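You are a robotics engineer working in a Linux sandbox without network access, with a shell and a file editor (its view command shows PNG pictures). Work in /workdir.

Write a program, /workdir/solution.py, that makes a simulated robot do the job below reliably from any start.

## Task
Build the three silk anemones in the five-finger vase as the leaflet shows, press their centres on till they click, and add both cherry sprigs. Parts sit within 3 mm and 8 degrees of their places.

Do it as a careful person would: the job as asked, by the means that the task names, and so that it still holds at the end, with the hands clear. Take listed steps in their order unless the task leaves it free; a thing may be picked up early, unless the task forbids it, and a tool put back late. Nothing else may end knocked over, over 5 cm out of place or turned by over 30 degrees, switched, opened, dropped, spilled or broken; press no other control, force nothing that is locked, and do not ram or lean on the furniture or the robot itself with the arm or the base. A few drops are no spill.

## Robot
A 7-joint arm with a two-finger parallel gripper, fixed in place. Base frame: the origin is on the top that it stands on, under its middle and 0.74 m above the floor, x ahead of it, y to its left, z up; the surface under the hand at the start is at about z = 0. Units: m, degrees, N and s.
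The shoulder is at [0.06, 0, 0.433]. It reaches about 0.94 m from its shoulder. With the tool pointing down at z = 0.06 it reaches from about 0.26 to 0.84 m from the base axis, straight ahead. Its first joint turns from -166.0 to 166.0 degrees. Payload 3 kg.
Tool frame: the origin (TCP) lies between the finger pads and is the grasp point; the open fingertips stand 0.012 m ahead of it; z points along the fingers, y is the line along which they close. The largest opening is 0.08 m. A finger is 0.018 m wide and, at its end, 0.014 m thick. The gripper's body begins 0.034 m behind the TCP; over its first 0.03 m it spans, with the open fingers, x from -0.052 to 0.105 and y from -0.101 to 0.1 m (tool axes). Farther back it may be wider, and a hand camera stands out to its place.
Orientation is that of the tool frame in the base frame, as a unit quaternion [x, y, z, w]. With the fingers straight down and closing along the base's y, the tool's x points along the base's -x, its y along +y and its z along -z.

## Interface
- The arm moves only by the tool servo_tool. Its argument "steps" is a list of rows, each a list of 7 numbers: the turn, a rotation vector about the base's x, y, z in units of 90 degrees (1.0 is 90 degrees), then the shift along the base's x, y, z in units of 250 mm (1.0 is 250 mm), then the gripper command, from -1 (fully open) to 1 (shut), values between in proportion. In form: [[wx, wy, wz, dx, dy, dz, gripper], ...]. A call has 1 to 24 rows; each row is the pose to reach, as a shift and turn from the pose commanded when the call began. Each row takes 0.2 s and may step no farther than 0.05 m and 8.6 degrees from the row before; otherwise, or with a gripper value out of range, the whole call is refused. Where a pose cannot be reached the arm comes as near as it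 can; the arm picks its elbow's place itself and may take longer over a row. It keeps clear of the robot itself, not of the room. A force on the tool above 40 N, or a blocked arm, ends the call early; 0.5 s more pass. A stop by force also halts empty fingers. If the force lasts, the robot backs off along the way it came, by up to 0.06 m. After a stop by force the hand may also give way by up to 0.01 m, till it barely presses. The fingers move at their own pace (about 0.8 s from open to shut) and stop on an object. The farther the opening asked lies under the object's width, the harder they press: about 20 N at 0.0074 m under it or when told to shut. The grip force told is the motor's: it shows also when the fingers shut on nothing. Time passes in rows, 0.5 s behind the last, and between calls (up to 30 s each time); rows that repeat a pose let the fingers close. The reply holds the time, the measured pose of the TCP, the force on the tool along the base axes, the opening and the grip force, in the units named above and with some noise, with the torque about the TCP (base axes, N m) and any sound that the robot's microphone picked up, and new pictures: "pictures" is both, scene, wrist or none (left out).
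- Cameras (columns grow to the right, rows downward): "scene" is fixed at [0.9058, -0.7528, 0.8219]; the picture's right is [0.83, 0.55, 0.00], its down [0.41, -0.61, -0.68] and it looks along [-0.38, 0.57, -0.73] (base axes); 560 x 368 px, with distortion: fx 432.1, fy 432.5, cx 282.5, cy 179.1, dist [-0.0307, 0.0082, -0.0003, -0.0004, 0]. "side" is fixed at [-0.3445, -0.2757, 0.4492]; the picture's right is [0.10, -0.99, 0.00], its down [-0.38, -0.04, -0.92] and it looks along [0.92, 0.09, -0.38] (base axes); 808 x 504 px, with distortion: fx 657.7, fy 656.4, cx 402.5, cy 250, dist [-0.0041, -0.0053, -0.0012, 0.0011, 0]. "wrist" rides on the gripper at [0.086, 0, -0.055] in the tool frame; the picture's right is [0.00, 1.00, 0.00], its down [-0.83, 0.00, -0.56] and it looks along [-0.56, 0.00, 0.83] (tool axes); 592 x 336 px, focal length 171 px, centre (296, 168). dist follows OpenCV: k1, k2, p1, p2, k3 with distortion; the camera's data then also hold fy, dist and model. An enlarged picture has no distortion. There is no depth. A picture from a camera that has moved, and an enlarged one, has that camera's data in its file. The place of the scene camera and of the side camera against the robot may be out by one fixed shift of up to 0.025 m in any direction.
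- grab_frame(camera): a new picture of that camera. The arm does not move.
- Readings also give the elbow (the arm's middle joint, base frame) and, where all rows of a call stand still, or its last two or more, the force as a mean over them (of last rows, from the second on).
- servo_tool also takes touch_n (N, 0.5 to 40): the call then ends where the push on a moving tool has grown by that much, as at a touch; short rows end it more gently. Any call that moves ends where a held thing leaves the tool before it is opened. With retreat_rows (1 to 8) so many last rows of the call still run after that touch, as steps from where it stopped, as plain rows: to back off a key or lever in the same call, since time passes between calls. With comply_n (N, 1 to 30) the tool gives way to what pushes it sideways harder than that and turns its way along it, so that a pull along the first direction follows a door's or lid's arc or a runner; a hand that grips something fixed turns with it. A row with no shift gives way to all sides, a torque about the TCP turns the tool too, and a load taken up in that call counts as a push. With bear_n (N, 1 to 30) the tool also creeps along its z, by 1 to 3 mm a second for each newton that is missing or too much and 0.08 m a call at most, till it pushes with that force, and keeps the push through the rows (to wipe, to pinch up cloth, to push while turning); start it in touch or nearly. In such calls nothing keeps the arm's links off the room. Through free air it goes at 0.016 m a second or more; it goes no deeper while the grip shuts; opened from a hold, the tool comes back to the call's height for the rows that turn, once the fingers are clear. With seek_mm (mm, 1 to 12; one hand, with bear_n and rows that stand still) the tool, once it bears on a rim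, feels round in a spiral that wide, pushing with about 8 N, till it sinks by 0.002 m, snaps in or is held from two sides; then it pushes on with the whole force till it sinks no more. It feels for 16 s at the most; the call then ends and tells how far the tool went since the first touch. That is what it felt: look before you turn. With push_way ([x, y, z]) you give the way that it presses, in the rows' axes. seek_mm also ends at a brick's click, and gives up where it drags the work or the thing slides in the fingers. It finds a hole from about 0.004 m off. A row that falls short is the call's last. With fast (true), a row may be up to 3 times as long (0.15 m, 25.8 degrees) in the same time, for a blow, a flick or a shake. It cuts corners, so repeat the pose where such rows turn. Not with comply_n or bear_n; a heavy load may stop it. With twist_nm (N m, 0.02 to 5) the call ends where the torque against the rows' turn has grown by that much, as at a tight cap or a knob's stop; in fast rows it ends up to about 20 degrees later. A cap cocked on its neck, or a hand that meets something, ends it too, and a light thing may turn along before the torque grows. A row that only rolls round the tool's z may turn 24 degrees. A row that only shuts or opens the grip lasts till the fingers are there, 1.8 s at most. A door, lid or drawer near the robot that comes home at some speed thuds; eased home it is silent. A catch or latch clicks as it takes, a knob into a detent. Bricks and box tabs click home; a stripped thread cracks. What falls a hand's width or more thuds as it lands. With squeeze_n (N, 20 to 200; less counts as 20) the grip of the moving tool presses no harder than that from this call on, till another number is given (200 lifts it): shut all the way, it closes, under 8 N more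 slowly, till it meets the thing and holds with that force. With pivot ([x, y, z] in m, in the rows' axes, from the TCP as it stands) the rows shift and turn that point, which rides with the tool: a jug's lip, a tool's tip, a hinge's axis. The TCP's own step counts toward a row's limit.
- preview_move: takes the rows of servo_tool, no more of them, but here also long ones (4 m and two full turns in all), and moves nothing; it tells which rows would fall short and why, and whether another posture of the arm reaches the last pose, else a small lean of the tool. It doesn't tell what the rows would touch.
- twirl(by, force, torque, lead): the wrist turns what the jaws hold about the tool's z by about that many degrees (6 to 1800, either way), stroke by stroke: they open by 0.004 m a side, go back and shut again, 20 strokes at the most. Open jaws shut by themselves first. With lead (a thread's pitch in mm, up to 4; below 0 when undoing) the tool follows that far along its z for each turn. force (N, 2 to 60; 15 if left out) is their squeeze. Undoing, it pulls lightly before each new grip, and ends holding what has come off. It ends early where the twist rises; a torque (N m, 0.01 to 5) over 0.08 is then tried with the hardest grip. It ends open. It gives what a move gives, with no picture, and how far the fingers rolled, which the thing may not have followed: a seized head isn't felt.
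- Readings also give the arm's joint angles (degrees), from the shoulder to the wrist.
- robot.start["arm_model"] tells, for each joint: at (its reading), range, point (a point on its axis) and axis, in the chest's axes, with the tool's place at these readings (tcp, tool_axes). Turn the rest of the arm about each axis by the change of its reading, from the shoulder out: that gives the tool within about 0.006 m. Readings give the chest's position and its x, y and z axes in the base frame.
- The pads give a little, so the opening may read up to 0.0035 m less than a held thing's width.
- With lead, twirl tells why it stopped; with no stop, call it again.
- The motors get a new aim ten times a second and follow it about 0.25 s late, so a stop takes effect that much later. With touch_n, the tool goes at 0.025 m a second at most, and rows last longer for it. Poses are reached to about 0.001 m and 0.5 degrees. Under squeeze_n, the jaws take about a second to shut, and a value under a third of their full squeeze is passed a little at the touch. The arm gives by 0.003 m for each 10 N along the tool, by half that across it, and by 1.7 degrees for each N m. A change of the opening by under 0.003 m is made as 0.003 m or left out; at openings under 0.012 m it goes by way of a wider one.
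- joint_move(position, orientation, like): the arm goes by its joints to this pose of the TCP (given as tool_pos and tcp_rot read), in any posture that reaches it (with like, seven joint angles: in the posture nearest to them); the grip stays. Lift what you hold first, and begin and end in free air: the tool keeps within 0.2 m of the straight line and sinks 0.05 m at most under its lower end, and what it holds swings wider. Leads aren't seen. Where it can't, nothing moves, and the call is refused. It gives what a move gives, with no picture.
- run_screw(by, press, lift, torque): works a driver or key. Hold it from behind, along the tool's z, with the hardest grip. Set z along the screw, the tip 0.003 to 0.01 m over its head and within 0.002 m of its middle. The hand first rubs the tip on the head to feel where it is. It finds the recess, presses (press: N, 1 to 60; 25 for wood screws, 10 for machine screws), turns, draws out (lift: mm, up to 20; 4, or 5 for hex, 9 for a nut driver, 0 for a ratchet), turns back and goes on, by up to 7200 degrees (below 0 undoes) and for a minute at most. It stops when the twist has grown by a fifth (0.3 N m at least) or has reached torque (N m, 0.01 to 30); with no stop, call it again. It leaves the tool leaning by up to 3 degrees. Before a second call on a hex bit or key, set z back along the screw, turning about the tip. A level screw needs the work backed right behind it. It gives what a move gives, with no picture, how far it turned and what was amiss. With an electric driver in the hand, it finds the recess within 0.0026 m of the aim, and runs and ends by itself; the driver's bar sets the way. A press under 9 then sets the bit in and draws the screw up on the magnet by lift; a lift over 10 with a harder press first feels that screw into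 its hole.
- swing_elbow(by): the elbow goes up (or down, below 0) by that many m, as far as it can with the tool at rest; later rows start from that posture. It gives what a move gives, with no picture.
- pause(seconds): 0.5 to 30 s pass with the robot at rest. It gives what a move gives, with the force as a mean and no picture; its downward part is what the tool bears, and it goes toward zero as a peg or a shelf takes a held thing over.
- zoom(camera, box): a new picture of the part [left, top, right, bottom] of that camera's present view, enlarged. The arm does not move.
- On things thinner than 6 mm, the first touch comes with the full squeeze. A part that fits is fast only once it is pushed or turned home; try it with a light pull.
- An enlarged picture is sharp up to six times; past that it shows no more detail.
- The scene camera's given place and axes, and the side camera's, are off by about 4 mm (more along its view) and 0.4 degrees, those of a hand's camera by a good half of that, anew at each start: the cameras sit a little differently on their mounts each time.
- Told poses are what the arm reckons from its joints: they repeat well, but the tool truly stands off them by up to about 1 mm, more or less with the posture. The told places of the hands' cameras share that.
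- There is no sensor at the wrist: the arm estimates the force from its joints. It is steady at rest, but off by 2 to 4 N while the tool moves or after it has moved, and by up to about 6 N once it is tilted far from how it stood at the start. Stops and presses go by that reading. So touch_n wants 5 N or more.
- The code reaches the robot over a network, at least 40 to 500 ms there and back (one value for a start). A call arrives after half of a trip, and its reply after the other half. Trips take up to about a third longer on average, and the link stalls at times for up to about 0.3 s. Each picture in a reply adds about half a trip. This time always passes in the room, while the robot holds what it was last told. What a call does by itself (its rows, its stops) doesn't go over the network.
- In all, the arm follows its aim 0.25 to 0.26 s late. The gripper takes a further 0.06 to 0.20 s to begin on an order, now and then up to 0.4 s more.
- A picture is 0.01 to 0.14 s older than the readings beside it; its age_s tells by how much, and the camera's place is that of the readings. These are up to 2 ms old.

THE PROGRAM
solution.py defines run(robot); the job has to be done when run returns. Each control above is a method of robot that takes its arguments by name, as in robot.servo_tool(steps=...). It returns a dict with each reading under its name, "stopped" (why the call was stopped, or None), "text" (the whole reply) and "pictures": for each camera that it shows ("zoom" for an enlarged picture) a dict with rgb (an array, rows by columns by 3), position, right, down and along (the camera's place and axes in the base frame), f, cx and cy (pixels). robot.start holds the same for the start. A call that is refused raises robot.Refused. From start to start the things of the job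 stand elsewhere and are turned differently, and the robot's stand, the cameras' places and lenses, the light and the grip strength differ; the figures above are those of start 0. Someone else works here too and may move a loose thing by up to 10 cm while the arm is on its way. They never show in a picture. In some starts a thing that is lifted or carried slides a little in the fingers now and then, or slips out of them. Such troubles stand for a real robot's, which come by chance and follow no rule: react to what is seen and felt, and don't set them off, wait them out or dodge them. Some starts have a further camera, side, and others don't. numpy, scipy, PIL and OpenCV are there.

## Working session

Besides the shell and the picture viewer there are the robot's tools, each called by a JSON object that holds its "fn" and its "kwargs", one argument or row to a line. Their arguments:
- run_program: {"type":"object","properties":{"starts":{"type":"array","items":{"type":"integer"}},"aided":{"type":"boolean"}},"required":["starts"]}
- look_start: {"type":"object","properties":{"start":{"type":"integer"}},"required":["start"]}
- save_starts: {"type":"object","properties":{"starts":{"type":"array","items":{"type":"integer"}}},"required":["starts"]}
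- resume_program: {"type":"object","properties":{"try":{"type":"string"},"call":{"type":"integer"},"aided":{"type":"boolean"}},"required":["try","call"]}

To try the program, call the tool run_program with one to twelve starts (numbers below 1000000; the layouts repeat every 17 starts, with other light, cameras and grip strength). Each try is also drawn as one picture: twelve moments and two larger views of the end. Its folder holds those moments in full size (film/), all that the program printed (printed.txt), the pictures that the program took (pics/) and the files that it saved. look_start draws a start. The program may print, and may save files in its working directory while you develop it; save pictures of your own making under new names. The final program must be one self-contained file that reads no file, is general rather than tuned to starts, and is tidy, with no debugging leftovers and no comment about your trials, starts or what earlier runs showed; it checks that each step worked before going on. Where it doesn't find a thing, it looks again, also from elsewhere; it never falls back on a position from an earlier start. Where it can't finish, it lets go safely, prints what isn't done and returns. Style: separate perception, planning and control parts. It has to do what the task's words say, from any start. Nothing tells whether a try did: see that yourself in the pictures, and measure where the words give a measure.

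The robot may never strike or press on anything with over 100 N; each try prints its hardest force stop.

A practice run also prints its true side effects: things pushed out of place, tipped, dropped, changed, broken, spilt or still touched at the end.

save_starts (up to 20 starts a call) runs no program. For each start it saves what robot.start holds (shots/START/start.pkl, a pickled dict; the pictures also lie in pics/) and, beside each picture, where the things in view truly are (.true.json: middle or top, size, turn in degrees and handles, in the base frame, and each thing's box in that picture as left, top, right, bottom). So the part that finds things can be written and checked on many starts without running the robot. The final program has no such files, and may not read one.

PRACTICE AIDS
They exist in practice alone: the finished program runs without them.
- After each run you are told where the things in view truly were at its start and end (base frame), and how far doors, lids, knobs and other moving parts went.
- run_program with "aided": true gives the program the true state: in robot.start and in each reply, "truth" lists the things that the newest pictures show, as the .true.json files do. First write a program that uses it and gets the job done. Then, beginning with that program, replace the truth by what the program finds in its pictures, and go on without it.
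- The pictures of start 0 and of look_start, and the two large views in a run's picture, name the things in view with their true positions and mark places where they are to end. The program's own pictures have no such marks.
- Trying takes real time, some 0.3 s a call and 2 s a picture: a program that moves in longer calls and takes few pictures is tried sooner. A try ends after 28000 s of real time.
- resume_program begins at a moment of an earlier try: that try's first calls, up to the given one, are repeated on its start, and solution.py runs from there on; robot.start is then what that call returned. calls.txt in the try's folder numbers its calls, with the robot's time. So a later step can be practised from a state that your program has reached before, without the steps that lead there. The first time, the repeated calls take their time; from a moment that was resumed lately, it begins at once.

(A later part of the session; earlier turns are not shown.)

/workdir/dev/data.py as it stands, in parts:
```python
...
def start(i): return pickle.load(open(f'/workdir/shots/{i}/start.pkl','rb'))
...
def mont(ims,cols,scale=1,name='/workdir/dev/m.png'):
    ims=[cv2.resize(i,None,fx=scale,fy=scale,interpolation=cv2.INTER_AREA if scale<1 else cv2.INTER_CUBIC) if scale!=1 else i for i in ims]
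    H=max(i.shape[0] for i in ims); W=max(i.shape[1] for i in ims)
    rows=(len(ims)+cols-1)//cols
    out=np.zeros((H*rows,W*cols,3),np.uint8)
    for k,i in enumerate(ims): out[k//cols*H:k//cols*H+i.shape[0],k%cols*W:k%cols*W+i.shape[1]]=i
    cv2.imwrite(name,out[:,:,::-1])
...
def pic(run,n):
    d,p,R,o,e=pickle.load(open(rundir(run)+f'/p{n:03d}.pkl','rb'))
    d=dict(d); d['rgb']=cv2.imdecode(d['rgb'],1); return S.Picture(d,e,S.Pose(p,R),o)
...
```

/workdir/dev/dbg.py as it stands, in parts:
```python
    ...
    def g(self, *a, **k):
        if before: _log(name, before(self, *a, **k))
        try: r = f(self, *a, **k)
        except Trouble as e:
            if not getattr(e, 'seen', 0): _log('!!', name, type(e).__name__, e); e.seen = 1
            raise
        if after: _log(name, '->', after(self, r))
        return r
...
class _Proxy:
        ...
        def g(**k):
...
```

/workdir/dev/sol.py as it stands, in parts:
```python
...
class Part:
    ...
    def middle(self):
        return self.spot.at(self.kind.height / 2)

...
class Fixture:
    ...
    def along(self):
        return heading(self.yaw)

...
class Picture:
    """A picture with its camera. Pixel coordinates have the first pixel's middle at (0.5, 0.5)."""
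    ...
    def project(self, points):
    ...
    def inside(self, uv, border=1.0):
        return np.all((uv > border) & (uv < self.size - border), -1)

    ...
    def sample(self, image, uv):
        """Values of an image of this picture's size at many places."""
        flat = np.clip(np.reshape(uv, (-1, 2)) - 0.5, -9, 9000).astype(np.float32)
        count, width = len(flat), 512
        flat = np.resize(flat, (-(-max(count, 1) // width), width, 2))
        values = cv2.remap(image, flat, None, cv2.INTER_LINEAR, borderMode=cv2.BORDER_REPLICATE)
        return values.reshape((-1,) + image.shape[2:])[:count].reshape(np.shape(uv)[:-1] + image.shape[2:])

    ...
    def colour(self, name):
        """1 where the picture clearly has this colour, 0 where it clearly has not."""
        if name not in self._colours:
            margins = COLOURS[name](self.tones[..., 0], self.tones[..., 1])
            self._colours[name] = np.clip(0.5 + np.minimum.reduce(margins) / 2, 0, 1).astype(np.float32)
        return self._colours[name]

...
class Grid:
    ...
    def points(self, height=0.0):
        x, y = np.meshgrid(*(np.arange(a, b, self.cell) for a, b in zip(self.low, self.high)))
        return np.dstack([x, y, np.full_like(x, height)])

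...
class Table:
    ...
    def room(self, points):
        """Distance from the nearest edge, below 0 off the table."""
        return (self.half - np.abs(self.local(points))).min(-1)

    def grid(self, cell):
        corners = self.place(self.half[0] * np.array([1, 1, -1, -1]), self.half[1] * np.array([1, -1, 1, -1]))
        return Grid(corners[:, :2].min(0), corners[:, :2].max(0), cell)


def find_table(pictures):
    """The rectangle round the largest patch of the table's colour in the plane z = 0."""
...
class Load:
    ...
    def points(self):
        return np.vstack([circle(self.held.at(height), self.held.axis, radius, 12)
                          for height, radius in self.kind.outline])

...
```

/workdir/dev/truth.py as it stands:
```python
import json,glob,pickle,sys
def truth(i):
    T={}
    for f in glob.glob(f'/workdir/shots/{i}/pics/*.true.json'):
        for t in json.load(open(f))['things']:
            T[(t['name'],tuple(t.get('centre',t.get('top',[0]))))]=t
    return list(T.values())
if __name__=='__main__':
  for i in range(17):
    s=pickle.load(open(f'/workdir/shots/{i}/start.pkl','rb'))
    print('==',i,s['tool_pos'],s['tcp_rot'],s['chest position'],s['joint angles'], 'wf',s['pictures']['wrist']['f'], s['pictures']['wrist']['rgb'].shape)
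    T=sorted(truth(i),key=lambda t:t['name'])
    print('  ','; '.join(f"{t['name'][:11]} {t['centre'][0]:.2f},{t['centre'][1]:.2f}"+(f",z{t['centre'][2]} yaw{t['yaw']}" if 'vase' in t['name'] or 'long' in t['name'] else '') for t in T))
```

```bash
cd /workdir && python3 dev/rep.py 23 | cut -c1-330
```

```text
023_start17 
  [103] 0 calyx: !! pick Missing the calyx isn't where it was
  [375] 4 centre: INHAND [ 2.03 -0.15  0.65] 19.3 0.56
  [456] 3 sprig: !! pick Missing the sprig isn't where it was
  [473] 3 sprig: !! take Trouble no sprig is to be seen
  [485] 3 sprig: !! take Trouble no sprig is to be seen
  [497] 3 sprig: !! take Trouble no sprig is to be seen
  [497] 3 sprig: GAVE UP 3 sprig
  [498] 3 sprig: END {3}
  low: part<m[30]0.05 pin<m_entry[90]0.46 part<m[115]0.53 part<m[116]0.51
023_start19 
  [342] 0 centre: DEPTH centre 0 -1.6 3.8
  [343] 0 centre: INHAND [-0.7  -1.5  -2.19] 11.6 0.83
  [447] 1 sprig: SEAT sprig -1.42 0.1 0.0
  [469] 3 sprig: SEAT sprig -0.32 0.3 0.0
  [470] 3 sprig: END set()
  low: pin<m_entry[70]0.52 pin<m_entry[88]0.45 pin<m_entry[92]0.43 on_pin<press[95]0.54 part<m[110]0.00 part<place[115]0.00 part<m[117]0.35 part<place[121]0.00
023_start20 <run_path>.Trouble: the arm was stopped on its way
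  [2] : posture off [48. 24.  3. 84. 18. 88. 48.] [-37. -11.   5.  17.  -9.  11. -29.]
  [3] : ~ stopped: the force on the tool passed its limit at 96 N (the readings are from after the stop); the commanded pose is now the me
  [3] : !! travel Trouble the arm was stopped on its way
  [3] : Traceback (most recent call last):
023_start21 <run_path>.Trouble: the arm was stopped on its way
  [89] 4 short stem: DEPTH short stem 4 16.0 28.3
  [93] 4 short stem: ~ heard: thud F [-1.7  0.4 -1.9]
  [94] 4 short stem: SEAT short stem -2.95 0.7 0.04
  [138] 4 calyx: !! insert VaseMoved the vase isn't where it was
  [148] 4 calyx: posture off [ 34.   4.  29. 117.  -6.  67. -24.] [  1. -13. -12.  11.  -3.   7. -10.]
  [149] 4 calyx: ~ the wrist leant on something, up to 184 N | hardest press of base, trunk or arm so far: 127 N | stopped: the force on the tool p
  [149] 4 calyx: !! travel Trouble the arm was stopped on its way
  low: part<place[29]0.04 pin<m_entry[39]0.02
023_start23 
  [318] 2 small ring white: SEAT white small ring 0.98 10.8 0.24
  [387] 2 centre: !! pick Missing the centre isn't where it was
  [402] 2 centre: !! pick Missing the centre isn't where it was
  [418] 2 centre: !! pick Missing the centre isn't where it was
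  [458] 2 centre: SEAT pressed 1.38
  [479] 1 sprig: SEAT sprig -3.24 0.5 0.0
  [507] 3 sprig: END set()
  low: pin<m_entry[51]0.51 part<m[79]0.49 on_pin<place[83]0.24 on_pin<place[96]0.54 part<m[98]0.39 part<m[101]0.41 part<m[104]0.34 part<m[107]0.43 part<m[108]0.30 pin<m_entry[110]0.43 part<m[114]0.00 part<m[115]0.00 part<place[119]0.00
023_start24 
  [262] 0 small ring red: !! insert VaseMoved the vase isn't where it was
  [427] 2 centre: SEAT pressed -2.13
  [483] 3 sprig: SEAT sprig 0.04 0.1 0.07
  [484] 3 sprig: END set()
  low: pin<m_entry[51]0.51 pin<m_entry[63]0.44 pin<m_entry[69]0.29 pin<m_entry[77]0.31 pin<m_entry[95]0.41 on_pin<press[98]0.49 on_pin<place[104]0.53 part<place[126]0.07
023_start27 
  [445] 1 sprig: DEPTH sprig 1 17.4 24.2
  [450] 1 sprig: SEAT sprig 0.08 0.1 0.0
  [476] 3 sprig: DEPTH sprig 3 14.5 20.1
  [481] 3 sprig: SEAT sprig -0.85 0.7 0.0
  [482] 3 sprig: END set()
  low: pin<m_entry[81]0.48 pin<m_entry[87]0.46 part<m[105]0.49 part<m[106]0.31 part<place[111]0.00 part<m[113]0.20 part<place[118]0.00
023_start28 
  [37] 2 long stem: !! take Trouble no long stem is to be seen
  [49] 2 long stem: !! take Trouble no long stem is to be seen
  [61] 2 long stem: !! take Trouble no long stem is to be seen
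  [73] 2 long stem: !! take Trouble no long stem is to be seen
  [73] 2 long stem: GAVE UP 2 long stem
  [85] 0 short stem: !! take Trouble no short stem is to be seen
  [97] 0 short stem: !! take Trouble no short stem is to be seen
  [109] 0 short stem: !! take Trouble no short stem is to be seen
  [121] 0 short stem: !! take Trouble no short stem is to be seen
  [121] 0 short stem: GAVE UP 0 short stem
  [133] 4 short stem: !! take Trouble no short stem is to be seen
  [145] 4 short stem: !! take Trouble no short stem is to be seen
  [157] 4 short stem: !! take Trouble no short stem is to be seen
  [169] 4 short stem: !! take Trouble no short stem is to be seen
  [169] 4 short stem: GAVE UP 4 short stem
  [181] 1 sprig: !! take Trouble no sprig is to be seen
  [193] 1 sprig: !! take Trouble no sprig is to be seen
  [205] 1 sprig: !! take Trouble no sprig is to be seen
  [217] 1 sprig: !! take Trouble no sprig is to be seen
  [217] 1 sprig: GAVE UP 1 sprig
  [229] 3 sprig: !! take Trouble no sprig is to be seen
  [241] 3 sprig: !! take Trouble no sprig is to be seen
  [253] 3 sprig: !! take Trouble no sprig is to be seen
  [265] 3 sprig: !! take Trouble no sprig is to be seen
  [265] 3 sprig: GAVE UP 3 sprig
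  [266] 3 sprig: END {0, 1, 2, 3, 4}
  low: vase<calibrate[7, 8, 9, 10]0.10
023_start29 
  [45] 2 long stem: ~ stopped in row 2: the force on the tool passed its limit at 43 N (the readings are from after the stop); the commanded pose is n
  [45] 2 long stem: DEPTH long stem 2 -2.8 28.3
  [173] 4 calyx: SEAT calyx 1.3 1.3 0.52
  [470] 1 sprig: SEAT sprig -0.09 0.2 0.0
  [495] 3 sprig: SEAT sprig 0.6 0.3 0.0
  [496] 3 sprig: END set()
  low: on_pin<place[48]0.52 pin<m_entry[94]0.45 part<place[118]0.00 part<m[119]0.00 part<m[120]0.00 part<place[124]0.00
023_start30 
  [436] 2 centre: SEAT pressed -1.8
  [464] 1 sprig: SEAT sprig -3.85 0.4 0.85
  [493] 3 sprig: SEAT sprig -2.27 0.8 0.0
  [494] 3 sprig: END set()
  low: part<m[12]0.49 pin<m_entry[73]0.53 pin<m_entry[91]0.50 pin<m_entry[98]0.49 on_pin<press[101]0.53 part<m[109]0.01 part<m[115]0.10 part<m[116]0.41 part<place[120]0.00
023_start31 
  [372] 2 centre: !! pick Missing the centre isn't where it was
  [408] 2 centre: SEAT centre 5.61 2.1 0.55
  [441] 1 sprig: SEAT sprig -1.27 0.2 0.0
  [462] 3 sprig: !! insert VaseMoved the vase isn't where it was
  [493] 3 sprig: END set()
  low: pin<m_entry[57]0.49 pin<m_entry[69]0.31 pin<m_entry[87]0.32 part<m[98]0.42 part<m[101]0.43 part<m[102]0.49 part<m[108]0.00 part<m[109]0.49 part<place[113]0.00 mouth<m_entry[117]0.07
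023_start33 
  [194] 0 large ring red: ~ stopped in row 6: the held thing left the tool; the commanded pose is now the measured one F [-0.2 -0.6 -1.9]
  [194] 0 large ring red: !! check_hold Missing the red large ring isn't where it was
  [293] 0 small ring red: SEAT red small ring 7.59 0.7 0.06
  [348] 2 small ring white: SEAT white small ring 1.22 2.3 0.6
  [366] 0 centre: !! insert VaseMoved the vase isn't where it was
  [382] 0 centre: !! insert VaseMoved the vase isn't where it was
  [399] 0 centre: !! insert VaseMoved the vase isn't where it was
  [415] 0 centre: !! insert VaseMoved the vase isn't where it was
  [428] 0 centre: GAVE UP 0 centre
  [438] 4 centre: INHAND [4.62 6.95 1.54] 12.3 0.47
  [533] 3 sprig: SEAT sprig -2.89 0.5 0.0
  [534] 3 sprig: END {0}
  low: part<m[19]0.51 part<m[25]0.46 mouth<m_entry[27]0.41 pin<m_entry[61]0.42 pin<m_entry[67]0.50 pin<m_entry[73]0.38 on_pin<place[75]0.06 pin<m_entry[91]0.04 pin<m_entry[99]0.17 pin<m_entry[107]0.05 pin<m_entry[115]0.05 pin<m_entry[123]0.52 on_pin<place[125]0.52 part<place[140]0.52 part<m[142]0.38 part<place[146]0.00
```

```bash
cd /workdir && cat runs/023_start20/calls.txt | cut -c1-400; head -5 runs/023_start20/log.txt | cut -c1-400; ls runs/023_start20 runs/023_start20/film runs/023_start20/pics; grep -n "" runs/023_start21/log.txt | sed -n '/^[0-9]*:\[7[0-9]\]/,$p' | cut -c1-250 | head -60
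```

```text
1 2.5 s joint_move
2 2.9 s zoom
3 4.7 s joint_move
[2]    posture off [48. 24.  3. 84. 18. 88. 48.] [-37. -11.   5.  17.  -9.  11. -29.]
[3]    ~ stopped: the force on the tool passed its limit at 96 N (the readings are from after the stop); the commanded pose is now the measured one F [-1.2  0.3  0. ]
[3] !! travel Trouble the arm was stopped on its way
[3] Traceback (most recent call last):
  File "solution.py", line 2293, in run
runs/023_start20:
calls.txt
film
film.png
log.txt
p001.pkl
pics
printed.txt
solution.py

runs/023_start20/film:
00_0s.png
01_0s.png
02_0s.png
03_0s.png
04_0s.png
05_0s.png
06_5s.png
07_5s.png
08_5s.png
09_5s.png
10_5s.png
11_5s.png

runs/023_start20/pics:
000_scene.json
000_scene.png
000_side.json
000_side.png
000_wrist.json
000_wrist.png
002_zoom.json
002_zoom.png
31:[73]   fit fit_part<measure [24] sup 0.78 vis 1.00 [-0.58 -1.74 -0.04] [-0.01 -0.11  0.  ]
32:[76]   fit fit_part<measure [25] sup 0.63 vis 1.00 [-0.13 -0.66 -0.05] [-0.2   0.15  0.  ]
33:[81] pick -> w 4.0 held [-69.32  -0.1   83.33] [ 0.64  0.   -0.77]
34:[84]   fit fit_part<fit_held_rod [26] sup 0.56 vis 0.74 [-0.03 -0.56 -0.12] [0.26 0.86 0.  ]
35:[84] measure_held -> w 4.0 held [-68.08  -1.04  84.25] [ 0.63  0.01 -0.78] q [22. 38. -2. 98.  3. 86. 24.]
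36:[85]   fit fit_mouth<measure_entry [27] sup 0.74 vis 0.99 [-0.51 -0.58  0.04] [0. 0. 0.]
37:[88]    ~ stopped in row 7: TOUCH F [-1.9 -0.4  0.9]
38:[89]    ~ stopped in row 3: TOUCH F [-2.8 -0.1  0.7]
39:[89] DEPTH short stem 4 16.0 28.3
40:[90]   fit fit_part<fit_held_rod [28] sup 0.11 vis 0.73 [ 0.09 -0.09  0.19] [ 0.11 -0.4   0.  ]
41:[90] INHAND [ 0.57 -0.26 -0.02] 0.4 0.11
42:[93]    ~ heard: thud F [-1.7  0.4 -1.9]
43:[94]   fit fit_part<place [29] sup 0.04 vis 1.00 [-0.11 -0.14 -2.95] [ 0.33 -0.65  0.  ]
44:[94] SEAT short stem -2.95 0.7 0.04
45:[94] do_step 0 calyx None cpu 34
46:[94] pick calyx [334.98 135.32   0.  ] pitch -0 cost 0.13 q [ 26.  32.   0. 163.   0. -15.  56.]
47:[98]   fit fit_part<measure [30] sup 0.96 vis 1.00 [-2.03  0.62 -0.14] [0. 0. 0.]
48:[101]   fit fit_part<measure [31] sup 0.89 vis 1.00 [ 0.26 -0.15 -0.32] [0. 0. 0.]
49:[107] pick -> w 26.0 held [ 0.07  0.27 14.56] [ 0. -0. -1.]
50:[111]   fit fit_part<fit_held [32] sup 0.90 vis 0.84 [-0.59 -0.59 -0.03] [ 0.17 -0.24  0.  ]
51:[111] measure_held -> w 26.0 held [-0.59 -0.36 14.53] [ 0.01  0.   -1.  ] q [-21.  14.  12. 141.  25.  31.  39.]
52:[112]   fit fit_pin<measure_entry [33] sup 0.78 vis 0.82 [ 0.54 -0.08 -0.14] [ 0.06 -0.12  0.  ]
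53:[114] DEPTH calyx 0 26.3 26.3
54:[115]   fit fit_part<fit_held [34] sup 0.74 vis 0.85 [ 0.28 -0.27 -0.06] [-0.04 -0.04  0.  ]
55:[115] INHAND [-0.33  0.14  0.1 ] 0.1 0.74
56:[119]   fit fit_on_pin<place [35] sup 0.95 vis 0.63 [-0.47 -0.46  0.87] [1.69 0.27 0.  ]
57:[119] SEAT calyx 0.87 1.7 0.95
58:[119] do_step 4 calyx None cpu 37
59:[119] pick calyx [ 244.05 -126.9     0.  ] pitch 10 cost 0.81 q [-26.  33.   9. 169.  41. -17. 104.]
60:[123]   fit fit_part<measure [36] sup 0.88 vis 1.00 [-1.36 -0.08 -0.26] [0. 0. 0.]
61:[126]   fit fit_part<measure [37] sup 0.79 vis 1.00 [-0.44 -0.05 -0.4 ] [0. 0. 0.]
62:[132] pick -> w 25.0 held [ 2.09  0.25 15.53] [-0.18 -0.   -0.98]
63:[137]   fit fit_part<fit_held [38] sup 0.83 vis 0.81 [ 0.95 -0.08  0.03] [-0.41  0.02  0.  ]
64:[137] measure_held -> w 25.0 held [ 3.04  0.29 15.56] [-0.18 -0.01 -0.98] q [ 20.  15.   2. 138. -16.  26. -36.]
65:[138]   fit fit_pin<measure_entry [39] sup 0.02 vis 0.80 [-0.99  0.24  0.  ] [-0.05 -0.18  0.  ]
66:[138] !! insert VaseMoved the vase isn't where it was
67:[148]    posture off [ 34.   4.  29. 117.  -6.  67. -24.] [  1. -13. -12.  11.  -3.   7. -10.]
68:[149]    ~ the wrist leant on something, up to 184 N | hardest press of base, trunk or arm so far: 127 N | stopped: the force on the tool passed its limit at 40 N (the readings are from after the stop); the commanded pose is now the measured one F
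69:[149] !! travel Trouble the arm was stopped on its way
70:[149] try = self.arm, self.part, self.measure_entry(tube)
71:                                            ~~~~~~~~~~~~~~~~~~^^^^^^
72:  File "solution.py", line 2028, in measure_entry
73:    raise VaseMoved("the vase isn't where it was")
74:<run_path>.VaseMoved: the vase isn't where it was
75:
76:During handling of the above exception, another exception occurred:
77:
78:Traceback (most recent call last):
79:  File "solution.py", line 2293, in run
80:    try: _runjob(_Proxy(robot))
81:         ~~~~~~~^^^^^^^^^^^^^^^
82:  File "solution.py", line 2210, in run
83:    Job(robot).run()
84:    ~~~~~~~~~~~~~~^^
85:  File "solution.py", line 2203, in run
86:    if step[0] not in failed and self.do_step(*step) is False:
87:                                 ~~~~~~~~~~~~^^^^^^^
88:  File "solution.py", line 2253, in g
89:    try: r = f(self, *a, **k)
90:             ~^^^^^^^^^^^^^^^
```

View /workdir/runs/023_start20/film.png

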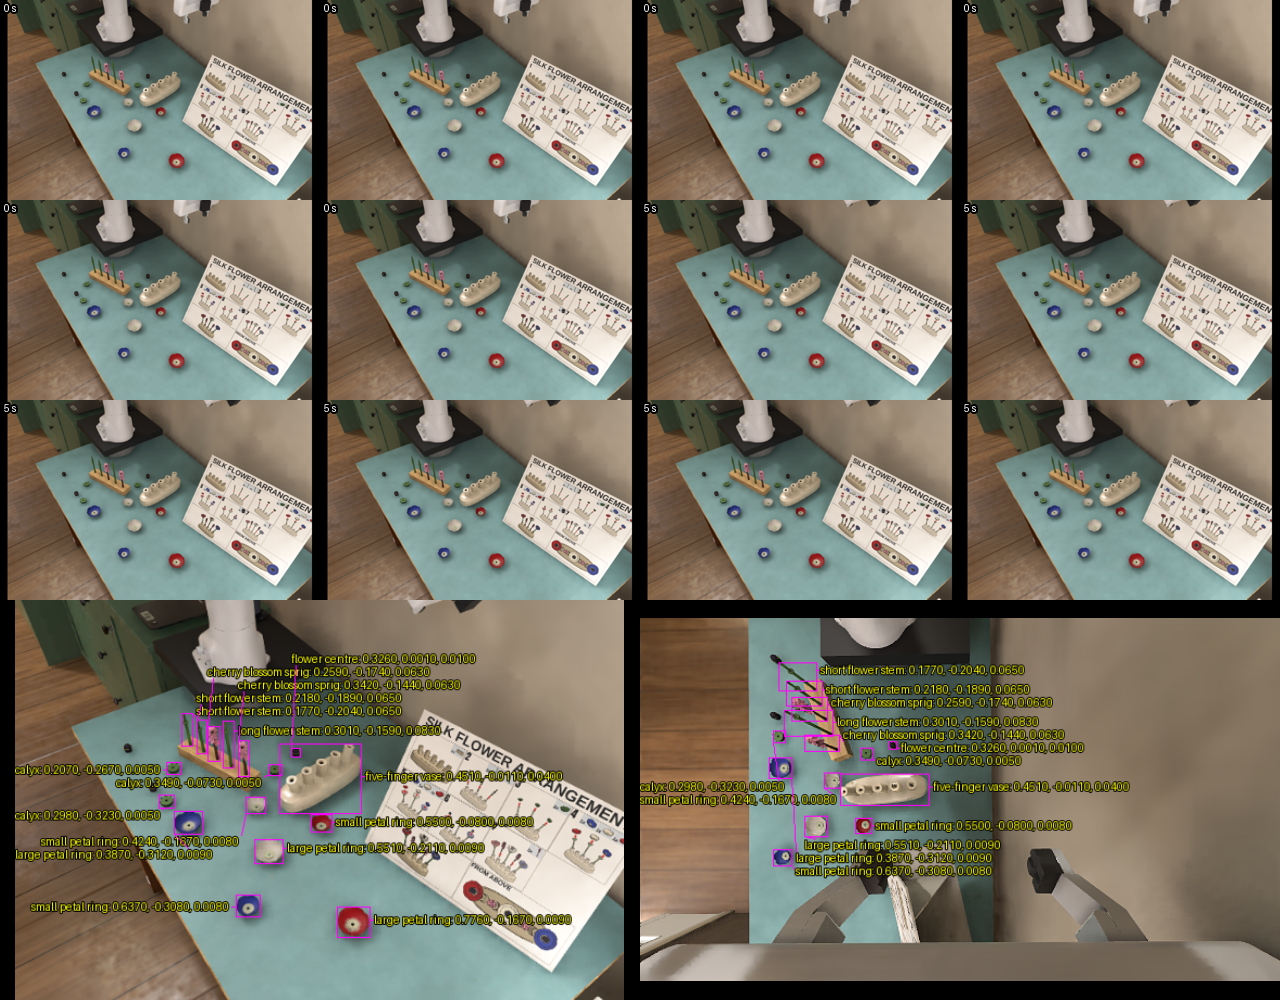

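{"fn": "save_starts", "kwargs": {
  "starts": [17,18,19,20,21,22,23,24,25,26,27,28,29,30,31,32,33,34,35,36]
}}

```text
shots/17: start.pkl, pics/000_scene.true.json, pics/000_wrist.true.json, pics/000_side.true.json
shots/18: start.pkl, pics/000_scene.true.json, pics/000_wrist.true.json, pics/000_side.true.json
shots/19: start.pkl, pics/000_scene.true.json, pics/000_wrist.true.json, pics/000_side.true.json
shots/20: start.pkl, pics/000_scene.true.json, pics/000_wrist.true.json, pics/000_side.true.json
shots/21: start.pkl, pics/000_scene.true.json, pics/000_wrist.true.json, pics/000_side.true.json
shots/22: start.pkl, pics/000_scene.true.json, pics/000_wrist.true.json, pics/000_side.true.json
shots/23: start.pkl, pics/000_scene.true.json, pics/000_wrist.true.json, pics/000_side.true.json
shots/24: start.pkl, pics/000_scene.true.json, pics/000_wrist.true.json, pics/000_side.true.json
shots/25: start.pkl, pics/000_scene.true.json, pics/000_wrist.true.json, pics/000_side.true.json
shots/26: start.pkl, pics/000_scene.true.json, pics/000_wrist.true.json, pics/000_side.true.json
shots/27: start.pkl, pics/000_scene.true.json, pics/000_wrist.true.json, pics/000_side.true.json
shots/28: start.pkl, pics/000_scene.true.json, pics/000_wrist.true.json, pics/000_side.true.json
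shots/29: start.pkl, pics/000_scene.true.json, pics/000_wrist.true.json, pics/000_side.true.json
shots/30: start.pkl, pics/000_scene.true.json, pics/000_wrist.true.json, pics/000_side.true.json
shots/31: start.pkl, pics/000_scene.true.json, pics/000_wrist.true.json, pics/000_side.true.json
shots/32: start.pkl, pics/000_scene.true.json, pics/000_wrist.true.json, pics/000_side.true.json
shots/33: start.pkl, pics/000_scene.true.json, pics/000_wrist.true.json, pics/000_side.true.json
shots/34: start.pkl, pics/000_scene.true.json, pics/000_wrist.true.json, pics/000_side.true.json
shots/35: start.pkl, pics/000_scene.true.json, pics/000_wrist.true.json, pics/000_side.true.json
shots/36: start.pkl, pics/000_scene.true.json, pics/000_wrist.true.json, pics/000_side.true.json
```

{"fn": "save_starts", "kwargs": {
  "starts": [37,38,39,40,41,42,43,44,45,46,47,48,49,50,51,52,53,54,55,56]
}}

```text
shots/37: start.pkl, pics/000_scene.true.json, pics/000_wrist.true.json, pics/000_side.true.json
shots/38: start.pkl, pics/000_scene.true.json, pics/000_wrist.true.json, pics/000_side.true.json
shots/39: start.pkl, pics/000_scene.true.json, pics/000_wrist.true.json, pics/000_side.true.json
shots/40: start.pkl, pics/000_scene.true.json, pics/000_wrist.true.json, pics/000_side.true.json
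shots/41: start.pkl, pics/000_scene.true.json, pics/000_wrist.true.json, pics/000_side.true.json
shots/42: start.pkl, pics/000_scene.true.json, pics/000_wrist.true.json, pics/000_side.true.json
shots/43: start.pkl, pics/000_scene.true.json, pics/000_wrist.true.json, pics/000_side.true.json
shots/44: start.pkl, pics/000_scene.true.json, pics/000_wrist.true.json, pics/000_side.true.json
shots/45: start.pkl, pics/000_scene.true.json, pics/000_wrist.true.json, pics/000_side.true.json
shots/46: start.pkl, pics/000_scene.true.json, pics/000_wrist.true.json, pics/000_side.true.json
shots/47: start.pkl, pics/000_scene.true.json, pics/000_wrist.true.json, pics/000_side.true.json
shots/48: start.pkl, pics/000_scene.true.json, pics/000_wrist.true.json, pics/000_side.true.json
shots/49: start.pkl, pics/000_scene.true.json, pics/000_wrist.true.json, pics/000_side.true.json
shots/50: start.pkl, pics/000_scene.true.json, pics/000_wrist.true.json, pics/000_side.true.json
shots/51: start.pkl, pics/000_scene.true.json, pics/000_wrist.true.json, pics/000_side.true.json
shots/52: start.pkl, pics/000_scene.true.json, pics/000_wrist.true.json, pics/000_side.true.json
shots/53: start.pkl, pics/000_scene.true.json, pics/000_wrist.true.json, pics/000_side.true.json
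shots/54: start.pkl, pics/000_scene.true.json, pics/000_wrist.true.json, pics/000_side.true.json
shots/55: start.pkl, pics/000_scene.true.json, pics/000_wrist.true.json, pics/000_side.true.json
shots/56: start.pkl, pics/000_scene.true.json, pics/000_wrist.true.json, pics/000_side.true.json
```

{"fn": "save_starts", "kwargs": {
  "starts": [57,58,59,60,61,62,63,64,65,66,67,68,69,70,71,72,73,74,75,76]
}}

```text
shots/57: start.pkl, pics/000_scene.true.json, pics/000_wrist.true.json, pics/000_side.true.json
shots/58: start.pkl, pics/000_scene.true.json, pics/000_wrist.true.json, pics/000_side.true.json
shots/59: start.pkl, pics/000_scene.true.json, pics/000_wrist.true.json, pics/000_side.true.json
shots/60: start.pkl, pics/000_scene.true.json, pics/000_wrist.true.json, pics/000_side.true.json
shots/61: start.pkl, pics/000_scene.true.json, pics/000_wrist.true.json, pics/000_side.true.json
shots/62: start.pkl, pics/000_scene.true.json, pics/000_wrist.true.json, pics/000_side.true.json
shots/63: start.pkl, pics/000_scene.true.json, pics/000_wrist.true.json, pics/000_side.true.json
shots/64: start.pkl, pics/000_scene.true.json, pics/000_wrist.true.json, pics/000_side.true.json
shots/65: start.pkl, pics/000_scene.true.json, pics/000_wrist.true.json, pics/000_side.true.json
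shots/66: start.pkl, pics/000_scene.true.json, pics/000_wrist.true.json, pics/000_side.true.json
shots/67: start.pkl, pics/000_scene.true.json, pics/000_wrist.true.json, pics/000_side.true.json
shots/68: start.pkl, pics/000_scene.true.json, pics/000_wrist.true.json, pics/000_side.true.json
shots/69: start.pkl, pics/000_scene.true.json, pics/000_wrist.true.json, pics/000_side.true.json
shots/70: start.pkl, pics/000_scene.true.json, pics/000_wrist.true.json, pics/000_side.true.json
shots/71: start.pkl, pics/000_scene.true.json, pics/000_wrist.true.json, pics/000_side.true.json
shots/72: start.pkl, pics/000_scene.true.json, pics/000_wrist.true.json, pics/000_side.true.json
shots/73: start.pkl, pics/000_scene.true.json, pics/000_wrist.true.json, pics/000_side.true.json
shots/74: start.pkl, pics/000_scene.true.json, pics/000_wrist.true.json, pics/000_side.true.json
shots/75: start.pkl, pics/000_scene.true.json, pics/000_wrist.true.json, pics/000_side.true.json
shots/76: start.pkl, pics/000_scene.true.json, pics/000_wrist.true.json, pics/000_side.true.json
```

```bash
cd /workdir/dev && cat > t.py <<'E'
from data import *
for L in range(17):
    out=[]
    for i in range(L,77,17):
        st=start(i); t=S.find_table([S.Picture(p) for p in st['pictures'].values()])
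        out.append(f"{i}:({t.middle[0]:.2f},{t.middle[1]:.2f}) {np.degrees(np.arctan2(t.along[1],t.along[0]))%180:.0f} {2*t.half[0]:.2f}x{2*t.half[1]:.2f}")
    print(' | '.join(out))
E
python3 t.py
```

```text
0:(0.46,-0.12) 0 1.28x0.73 | 17:(0.44,-0.11) 0 1.23x0.72 | 34:(0.45,-0.12) 0 1.24x0.72 | 51:(0.46,-0.12) 179 1.22x0.71 | 68:(0.46,-0.11) 180 1.21x0.72
1:(0.50,-0.18) 179 1.22x0.71 | 18:(0.49,-0.19) 180 1.21x0.71 | 35:(0.50,-0.20) 1 1.23x0.72 | 52:(0.48,-0.19) 0 1.25x0.72 | 69:(0.51,-0.20) 1 1.28x0.73
2:(0.40,-0.06) 179 1.21x0.73 | 19:(0.41,-0.07) 180 1.23x0.71 | 36:(0.41,-0.07) 180 1.22x0.70 | 53:(0.44,-0.06) 179 1.17x0.72 | 70:(0.40,-0.07) 180 1.23x0.71
3:(0.54,-0.05) 0 1.25x0.73 | 20:(0.74,0.12) 90 2.55x1.72 | 37:(0.53,-0.06) 180 1.22x0.71 | 54:(0.55,-0.05) 180 1.27x0.73 | 71:(0.51,-0.05) 0 1.26x0.74
4:(0.51,0.08) 0 1.19x0.71 | 21:(0.82,0.00) 168 1.74x0.88 | 38:(0.52,0.08) 178 1.25x0.73 | 55:(0.51,0.09) 0 1.26x0.72 | 72:(0.53,0.08) 0 1.22x0.70
5:(0.37,0.35) 45 1.21x0.71 | 22:(0.37,0.34) 44 1.20x0.70 | 39:(0.37,0.36) 45 1.22x0.72 | 56:(0.38,0.35) 44 1.21x0.72 | 73:(0.37,0.35) 45 1.21x0.71
6:(0.28,-0.12) 0 1.24x0.72 | 23:(0.30,-0.12) 0 1.22x0.71 | 40:(0.30,-0.11) 179 1.24x0.72 | 57:(0.30,-0.10) 179 1.25x0.73 | 74:(0.30,-0.12) 0 1.23x0.72
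7:(0.41,-0.11) 180 1.22x0.71 | 24:(0.41,-0.11) 0 1.22x0.71 | 41:(0.42,-0.12) 180 1.21x0.71 | 58:(0.70,0.20) 90 2.38x1.79 | 75:(0.41,-0.12) 180 1.22x0.70
8:(0.46,0.03) 180 1.21x0.71 | 25:(0.47,0.05) 1 1.27x0.73 | 42:(0.61,-0.08) 146 1.03x0.99 | 59:(0.44,0.04) 0 1.23x0.72 | 76:(0.46,0.04) 0 1.25x0.72
9:(0.46,-0.12) 0 1.23x0.70 | 26:(0.45,-0.10) 179 1.26x0.74 | 43:(0.46,-0.11) 179 1.20x0.72 | 60:(0.77,-0.18) 168 1.78x0.88
10:(0.40,-0.11) 180 1.22x0.70 | 27:(0.41,-0.11) 179 1.25x0.72 | 44:(0.42,-0.12) 180 1.23x0.71 | 61:(0.41,-0.11) 0 1.23x0.71
11:(0.86,-0.15) 163 1.84x1.16 | 28:(0.51,-0.12) 180 1.19x0.72 | 45:(0.53,-0.09) 180 1.26x0.74 | 62:(0.52,-0.11) 1 1.23x0.72
12:(0.46,-0.06) 180 1.23x0.75 | 29:(0.44,-0.06) 0 1.25x0.71 | 46:(0.48,-0.07) 180 1.22x0.70 | 63:(0.46,-0.04) 179 1.27x0.75
13:(0.41,-0.12) 180 1.24x0.71 | 30:(0.41,-0.10) 179 1.26x0.74 | 47:(0.41,-0.11) 178 1.23x0.72 | 64:(0.43,-0.10) 180 1.24x0.73
14:(0.40,-0.11) 180 1.23x0.73 | 31:(0.39,-0.11) 180 1.25x0.71 | 48:(0.42,-0.10) 179 1.22x0.72 | 65:(0.43,-0.11) 179 1.23x0.72
15:(0.51,-0.02) 179 1.21x0.71 | 32:(0.51,-0.02) 180 1.20x0.71 | 49:(0.52,-0.01) 179 1.22x0.72 | 66:(0.51,-0.02) 0 1.20x0.72
16:(0.39,0.38) 45 1.18x0.72 | 33:(0.38,0.35) 45 1.22x0.71 | 50:(0.81,0.59) 33 2.16x0.86 | 67:(0.36,0.34) 46 1.24x0.73
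```

```bash
cd /workdir/dev && cat > t.py <<'E'
from data import *
ims=[]
for i in (20,21,42,58,60,11,50):
    for k,d in start(i)['pictures'].items():
        p=S.Picture(d); im=p.rgb.copy(); m=p.colour('table')>0.8
        e=m^cv2.erode(m.astype(np.uint8),np.ones((5,5))).astype(bool); im[e]=(255,0,255)
        im=cv2.resize(im,(280,180),interpolation=cv2.INTER_AREA); cv2.putText(im,f'{i} {k}',(4,16),0,0.5,(255,255,0),1); ims.append(im)
mont(ims,6,0.85)
E
python3 t.py
```

```text
(no output)
```

View /workdir/dev/m.png

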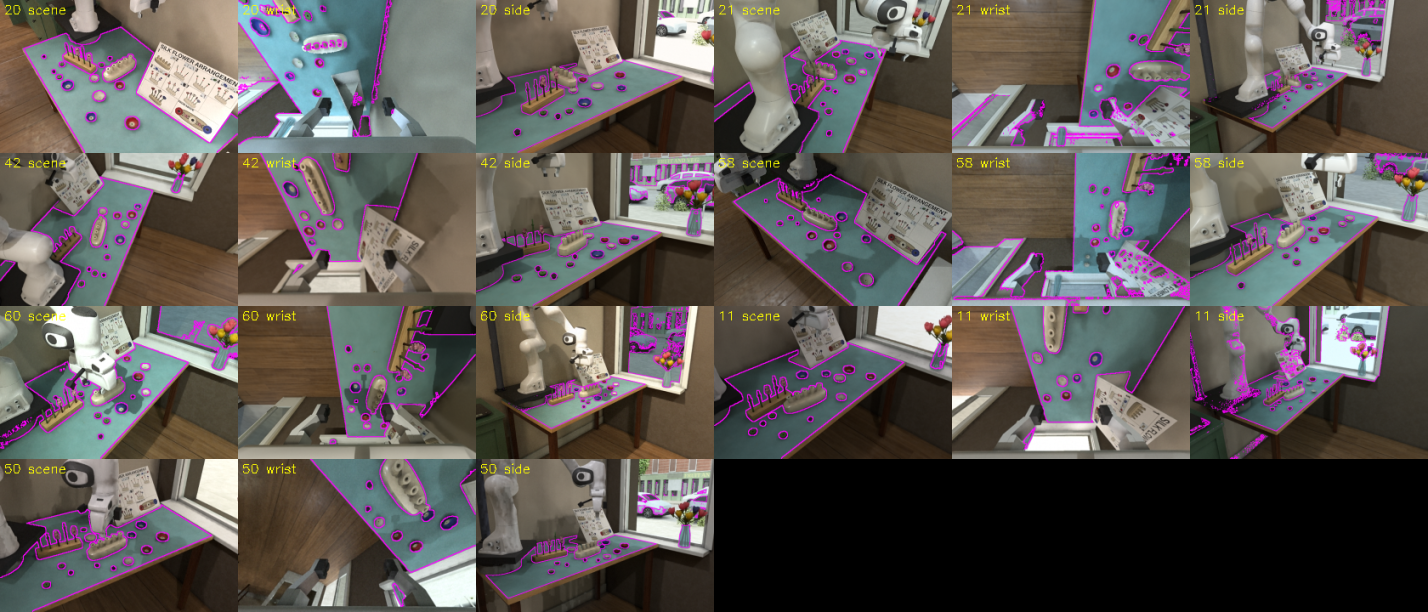

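```bash
cd /workdir/dev && cat > t.py <<'E'
from data import *
T={}
for L in range(17):
    ts=[S.find_table([S.Picture(p) for p in start(i)['pictures'].values()]) for i in range(L,77,17)]
    ts=[t for t in ts if t.half[0]<0.66 and t.half[1]<0.39]; T[L]=ts[0]
pickle.dump({k:vars(v) for k,v in T.items()},open('tables.pkl','wb'))
R={}
for i in range(77):
    t=T[i%17]; g=t.grid(0.01).points().reshape(-1,3); g=g[t.room(g)>0.06]
    for k,d in start(i)['pictures'].items():
        p=S.Picture(d); uv=p.project(g); ok=p.inside(uv)
        l=np.log(p.smooth+4); a=p.sample(l[...,1]-l[...,0],uv[ok]); b=p.sample(l[...,2]-l[...,1],uv[ok])
        m=a>np.percentile(a,50)
        R.setdefault(k,[]).append((i,np.median(a[m]),np.median(b[m])))
np.set_printoptions(precision=2,suppress=True,linewidth=200)
for k,v in R.items():
    v=np.array(v); print(k,'a',np.percentile(v[:,1],[0,5,25,50,75,95,100]),'b',np.percentile(v[:,2],[0,5,25,50,75,95,100]))
v=np.array(R['wrist']); print(v[np.argsort(-v[:,1])[:8]].tolist().__repr__()[:0], [(int(a),round(b,2),round(c,2)) for a,b,c in v[np.argsort(-v[:,1])[:8]].tolist()], [(int(a),round(b,2),round(c,2)) for a,b,c in v[np.argsort(v[:,1])[:5]].tolist()])
mont([pic('023_start20',1).rgb,start(20)['pictures']['wrist']['rgb'],pic('023_start28',7).rgb,pic('023_start21',5).rgb],2,0.7)
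E
python3 t.py
```

```text
scene a [0.1  0.17 0.22 0.24 0.26 0.29 0.34] b [-0.14 -0.11 -0.07 -0.05 -0.03  0.    0.03]
wrist a [0.11 0.19 0.22 0.24 0.26 0.34 0.41] b [-0.14 -0.11 -0.07 -0.05 -0.02  0.04  0.09]
side a [0.14 0.19 0.22 0.24 0.26 0.29 0.34] b [-0.11 -0.1  -0.07 -0.05 -0.02  0.01  0.03]
 [(20, 0.41, 0.09), (58, 0.4, 0.06), (66, 0.36, 0.03), (21, 0.36, 0.04), (47, 0.34, 0.02), (28, 0.32, 0.03), (50, 0.31, 0.0), (10, 0.3, -0.0)] [(57, 0.11, -0.14), (51, 0.15, -0.07), (52, 0.17, -0.11), (0, 0.18, -0.08), (46, 0.19, -0.08)]
```

View /workdir/dev/m.png

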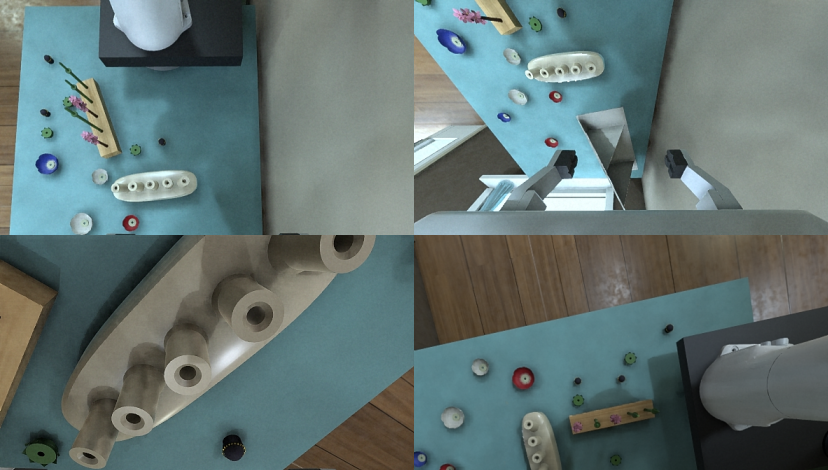

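```bash
cd /workdir/dev && cat > t.py <<'E'
from data import *
import os
np.set_printoptions(precision=2,suppress=True,linewidth=220)
def cast(p):
    l=np.log(p.smooth+4); a=l[...,1]-l[...,0]; b=l[...,2]-l[...,1]
    c=(a>0.05)&(b>-0.22)&(b<0.2)&(a+b>-0.04)
    if c.mean()<0.02: return (np.nan,np.nan,0)
    m=c&(a>np.percentile(a[c],90)-0.1)
    return np.median(a[m]),np.median(b[m]),m.mean()
for r in ('023_start21','023_start28','023_start17','023_start33'):
    n=len(glob.glob(f'/workdir/runs/{r}/p*.pkl'))
    v=np.array([cast(pic(r,k)) for k in range(1,min(n,100)+1,3)])
    print(r); print((v[:,0]*100).round()); print((v[:,1]*100).round()); print((v[:,2]*100).round())
E
python3 t.py
```

```text
023_start21
[36. 36. 33. 36. 33. 34. 33. 36. 32. 35. 31. 35. 33. 34. 36.]
[ 5.  5.  2.  4.  1.  3.  1.  3.  0.  3. -3.  5.  3.  1.  5.]
[42. 38. 51. 63. 62. 51. 43. 45. 33. 47. 52. 37. 59. 24. 55.]
023_start28
[31. 31. 30. 31. 31. 31. 31. 31. 31. 31. 31. 31. 31. 31. 31. 32. 31. 31. 31. 31. 31. 31. 31. 31. 31. 31. 31. 31. 31. 31. 31. 31. 31. 31.]
[3. 4. 3. 3. 4. 3. 3. 3. 3. 3. 3. 3. 3. 3. 3. 3. 3. 3. 3. 3. 3. 3. 3. 2. 3. 3. 3. 3. 3. 3. 3. 3. 3. 3.]
[57. 73. 50. 67. 41. 51. 28. 48. 28. 48. 28. 48. 28. 51. 28. 48. 28. 48. 28. 48. 28. 48. 28. 51. 28. 48. 28. 48. 28. 48. 28. 48. 28. 48.]
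023_start17
[23. 23. 22. 23. 22. 21. 22. 21. 23. 22. 22. 27. 20. 22. 23. 23. 24. 21. 24. 22. 23. 23. 23. 22. 23. 23. 24. 23. 24. 23. 24. 22. 24. 21.]
[-5. -5. -5. -5. -7. -7. -7. -7. -6. -6. -6. -3. -7. -7. -5. -8. -4. -5. -4. -3. -5. -5. -5. -4. -5. -4. -5. -6. -4. -4. -4. -5. -4. -6.]
[47. 70. 59. 59. 47. 48. 39. 35. 44. 57. 65. 37. 10. 45. 40. 46. 36. 50. 55. 54. 34. 53. 30. 56. 36. 56. 32. 55. 30. 51. 24. 92. 52. 48.]
023_start33
[26. 27. 28. 27. 26. 27. 27. 28. 27. 26. 27. 27. 28. 28. 27. 28. 27. 25. 28. 28. 28. 27. 28. 27. 28. 26. 27. 27. 26. 28. 27. 27. 27. 27.]
[-6. -1. -1. -1. -4. -1. -5. -1. -1. -1. -6. -4. -1. -1. -4. -1. -1. -0. -2. -0. -1. -4. -1. -0. -2. -0. -1. -1. -1. -1. -3. -1. -6. -2.]
[46. 62. 56. 53. 61. 55. 37. 51. 13. 35. 51. 32. 52. 43. 51. 37. 53. 70. 37. 75. 70. 72. 59. 79. 26. 85. 34. 72. 22. 92. 34. 42. 38. 54.]
```

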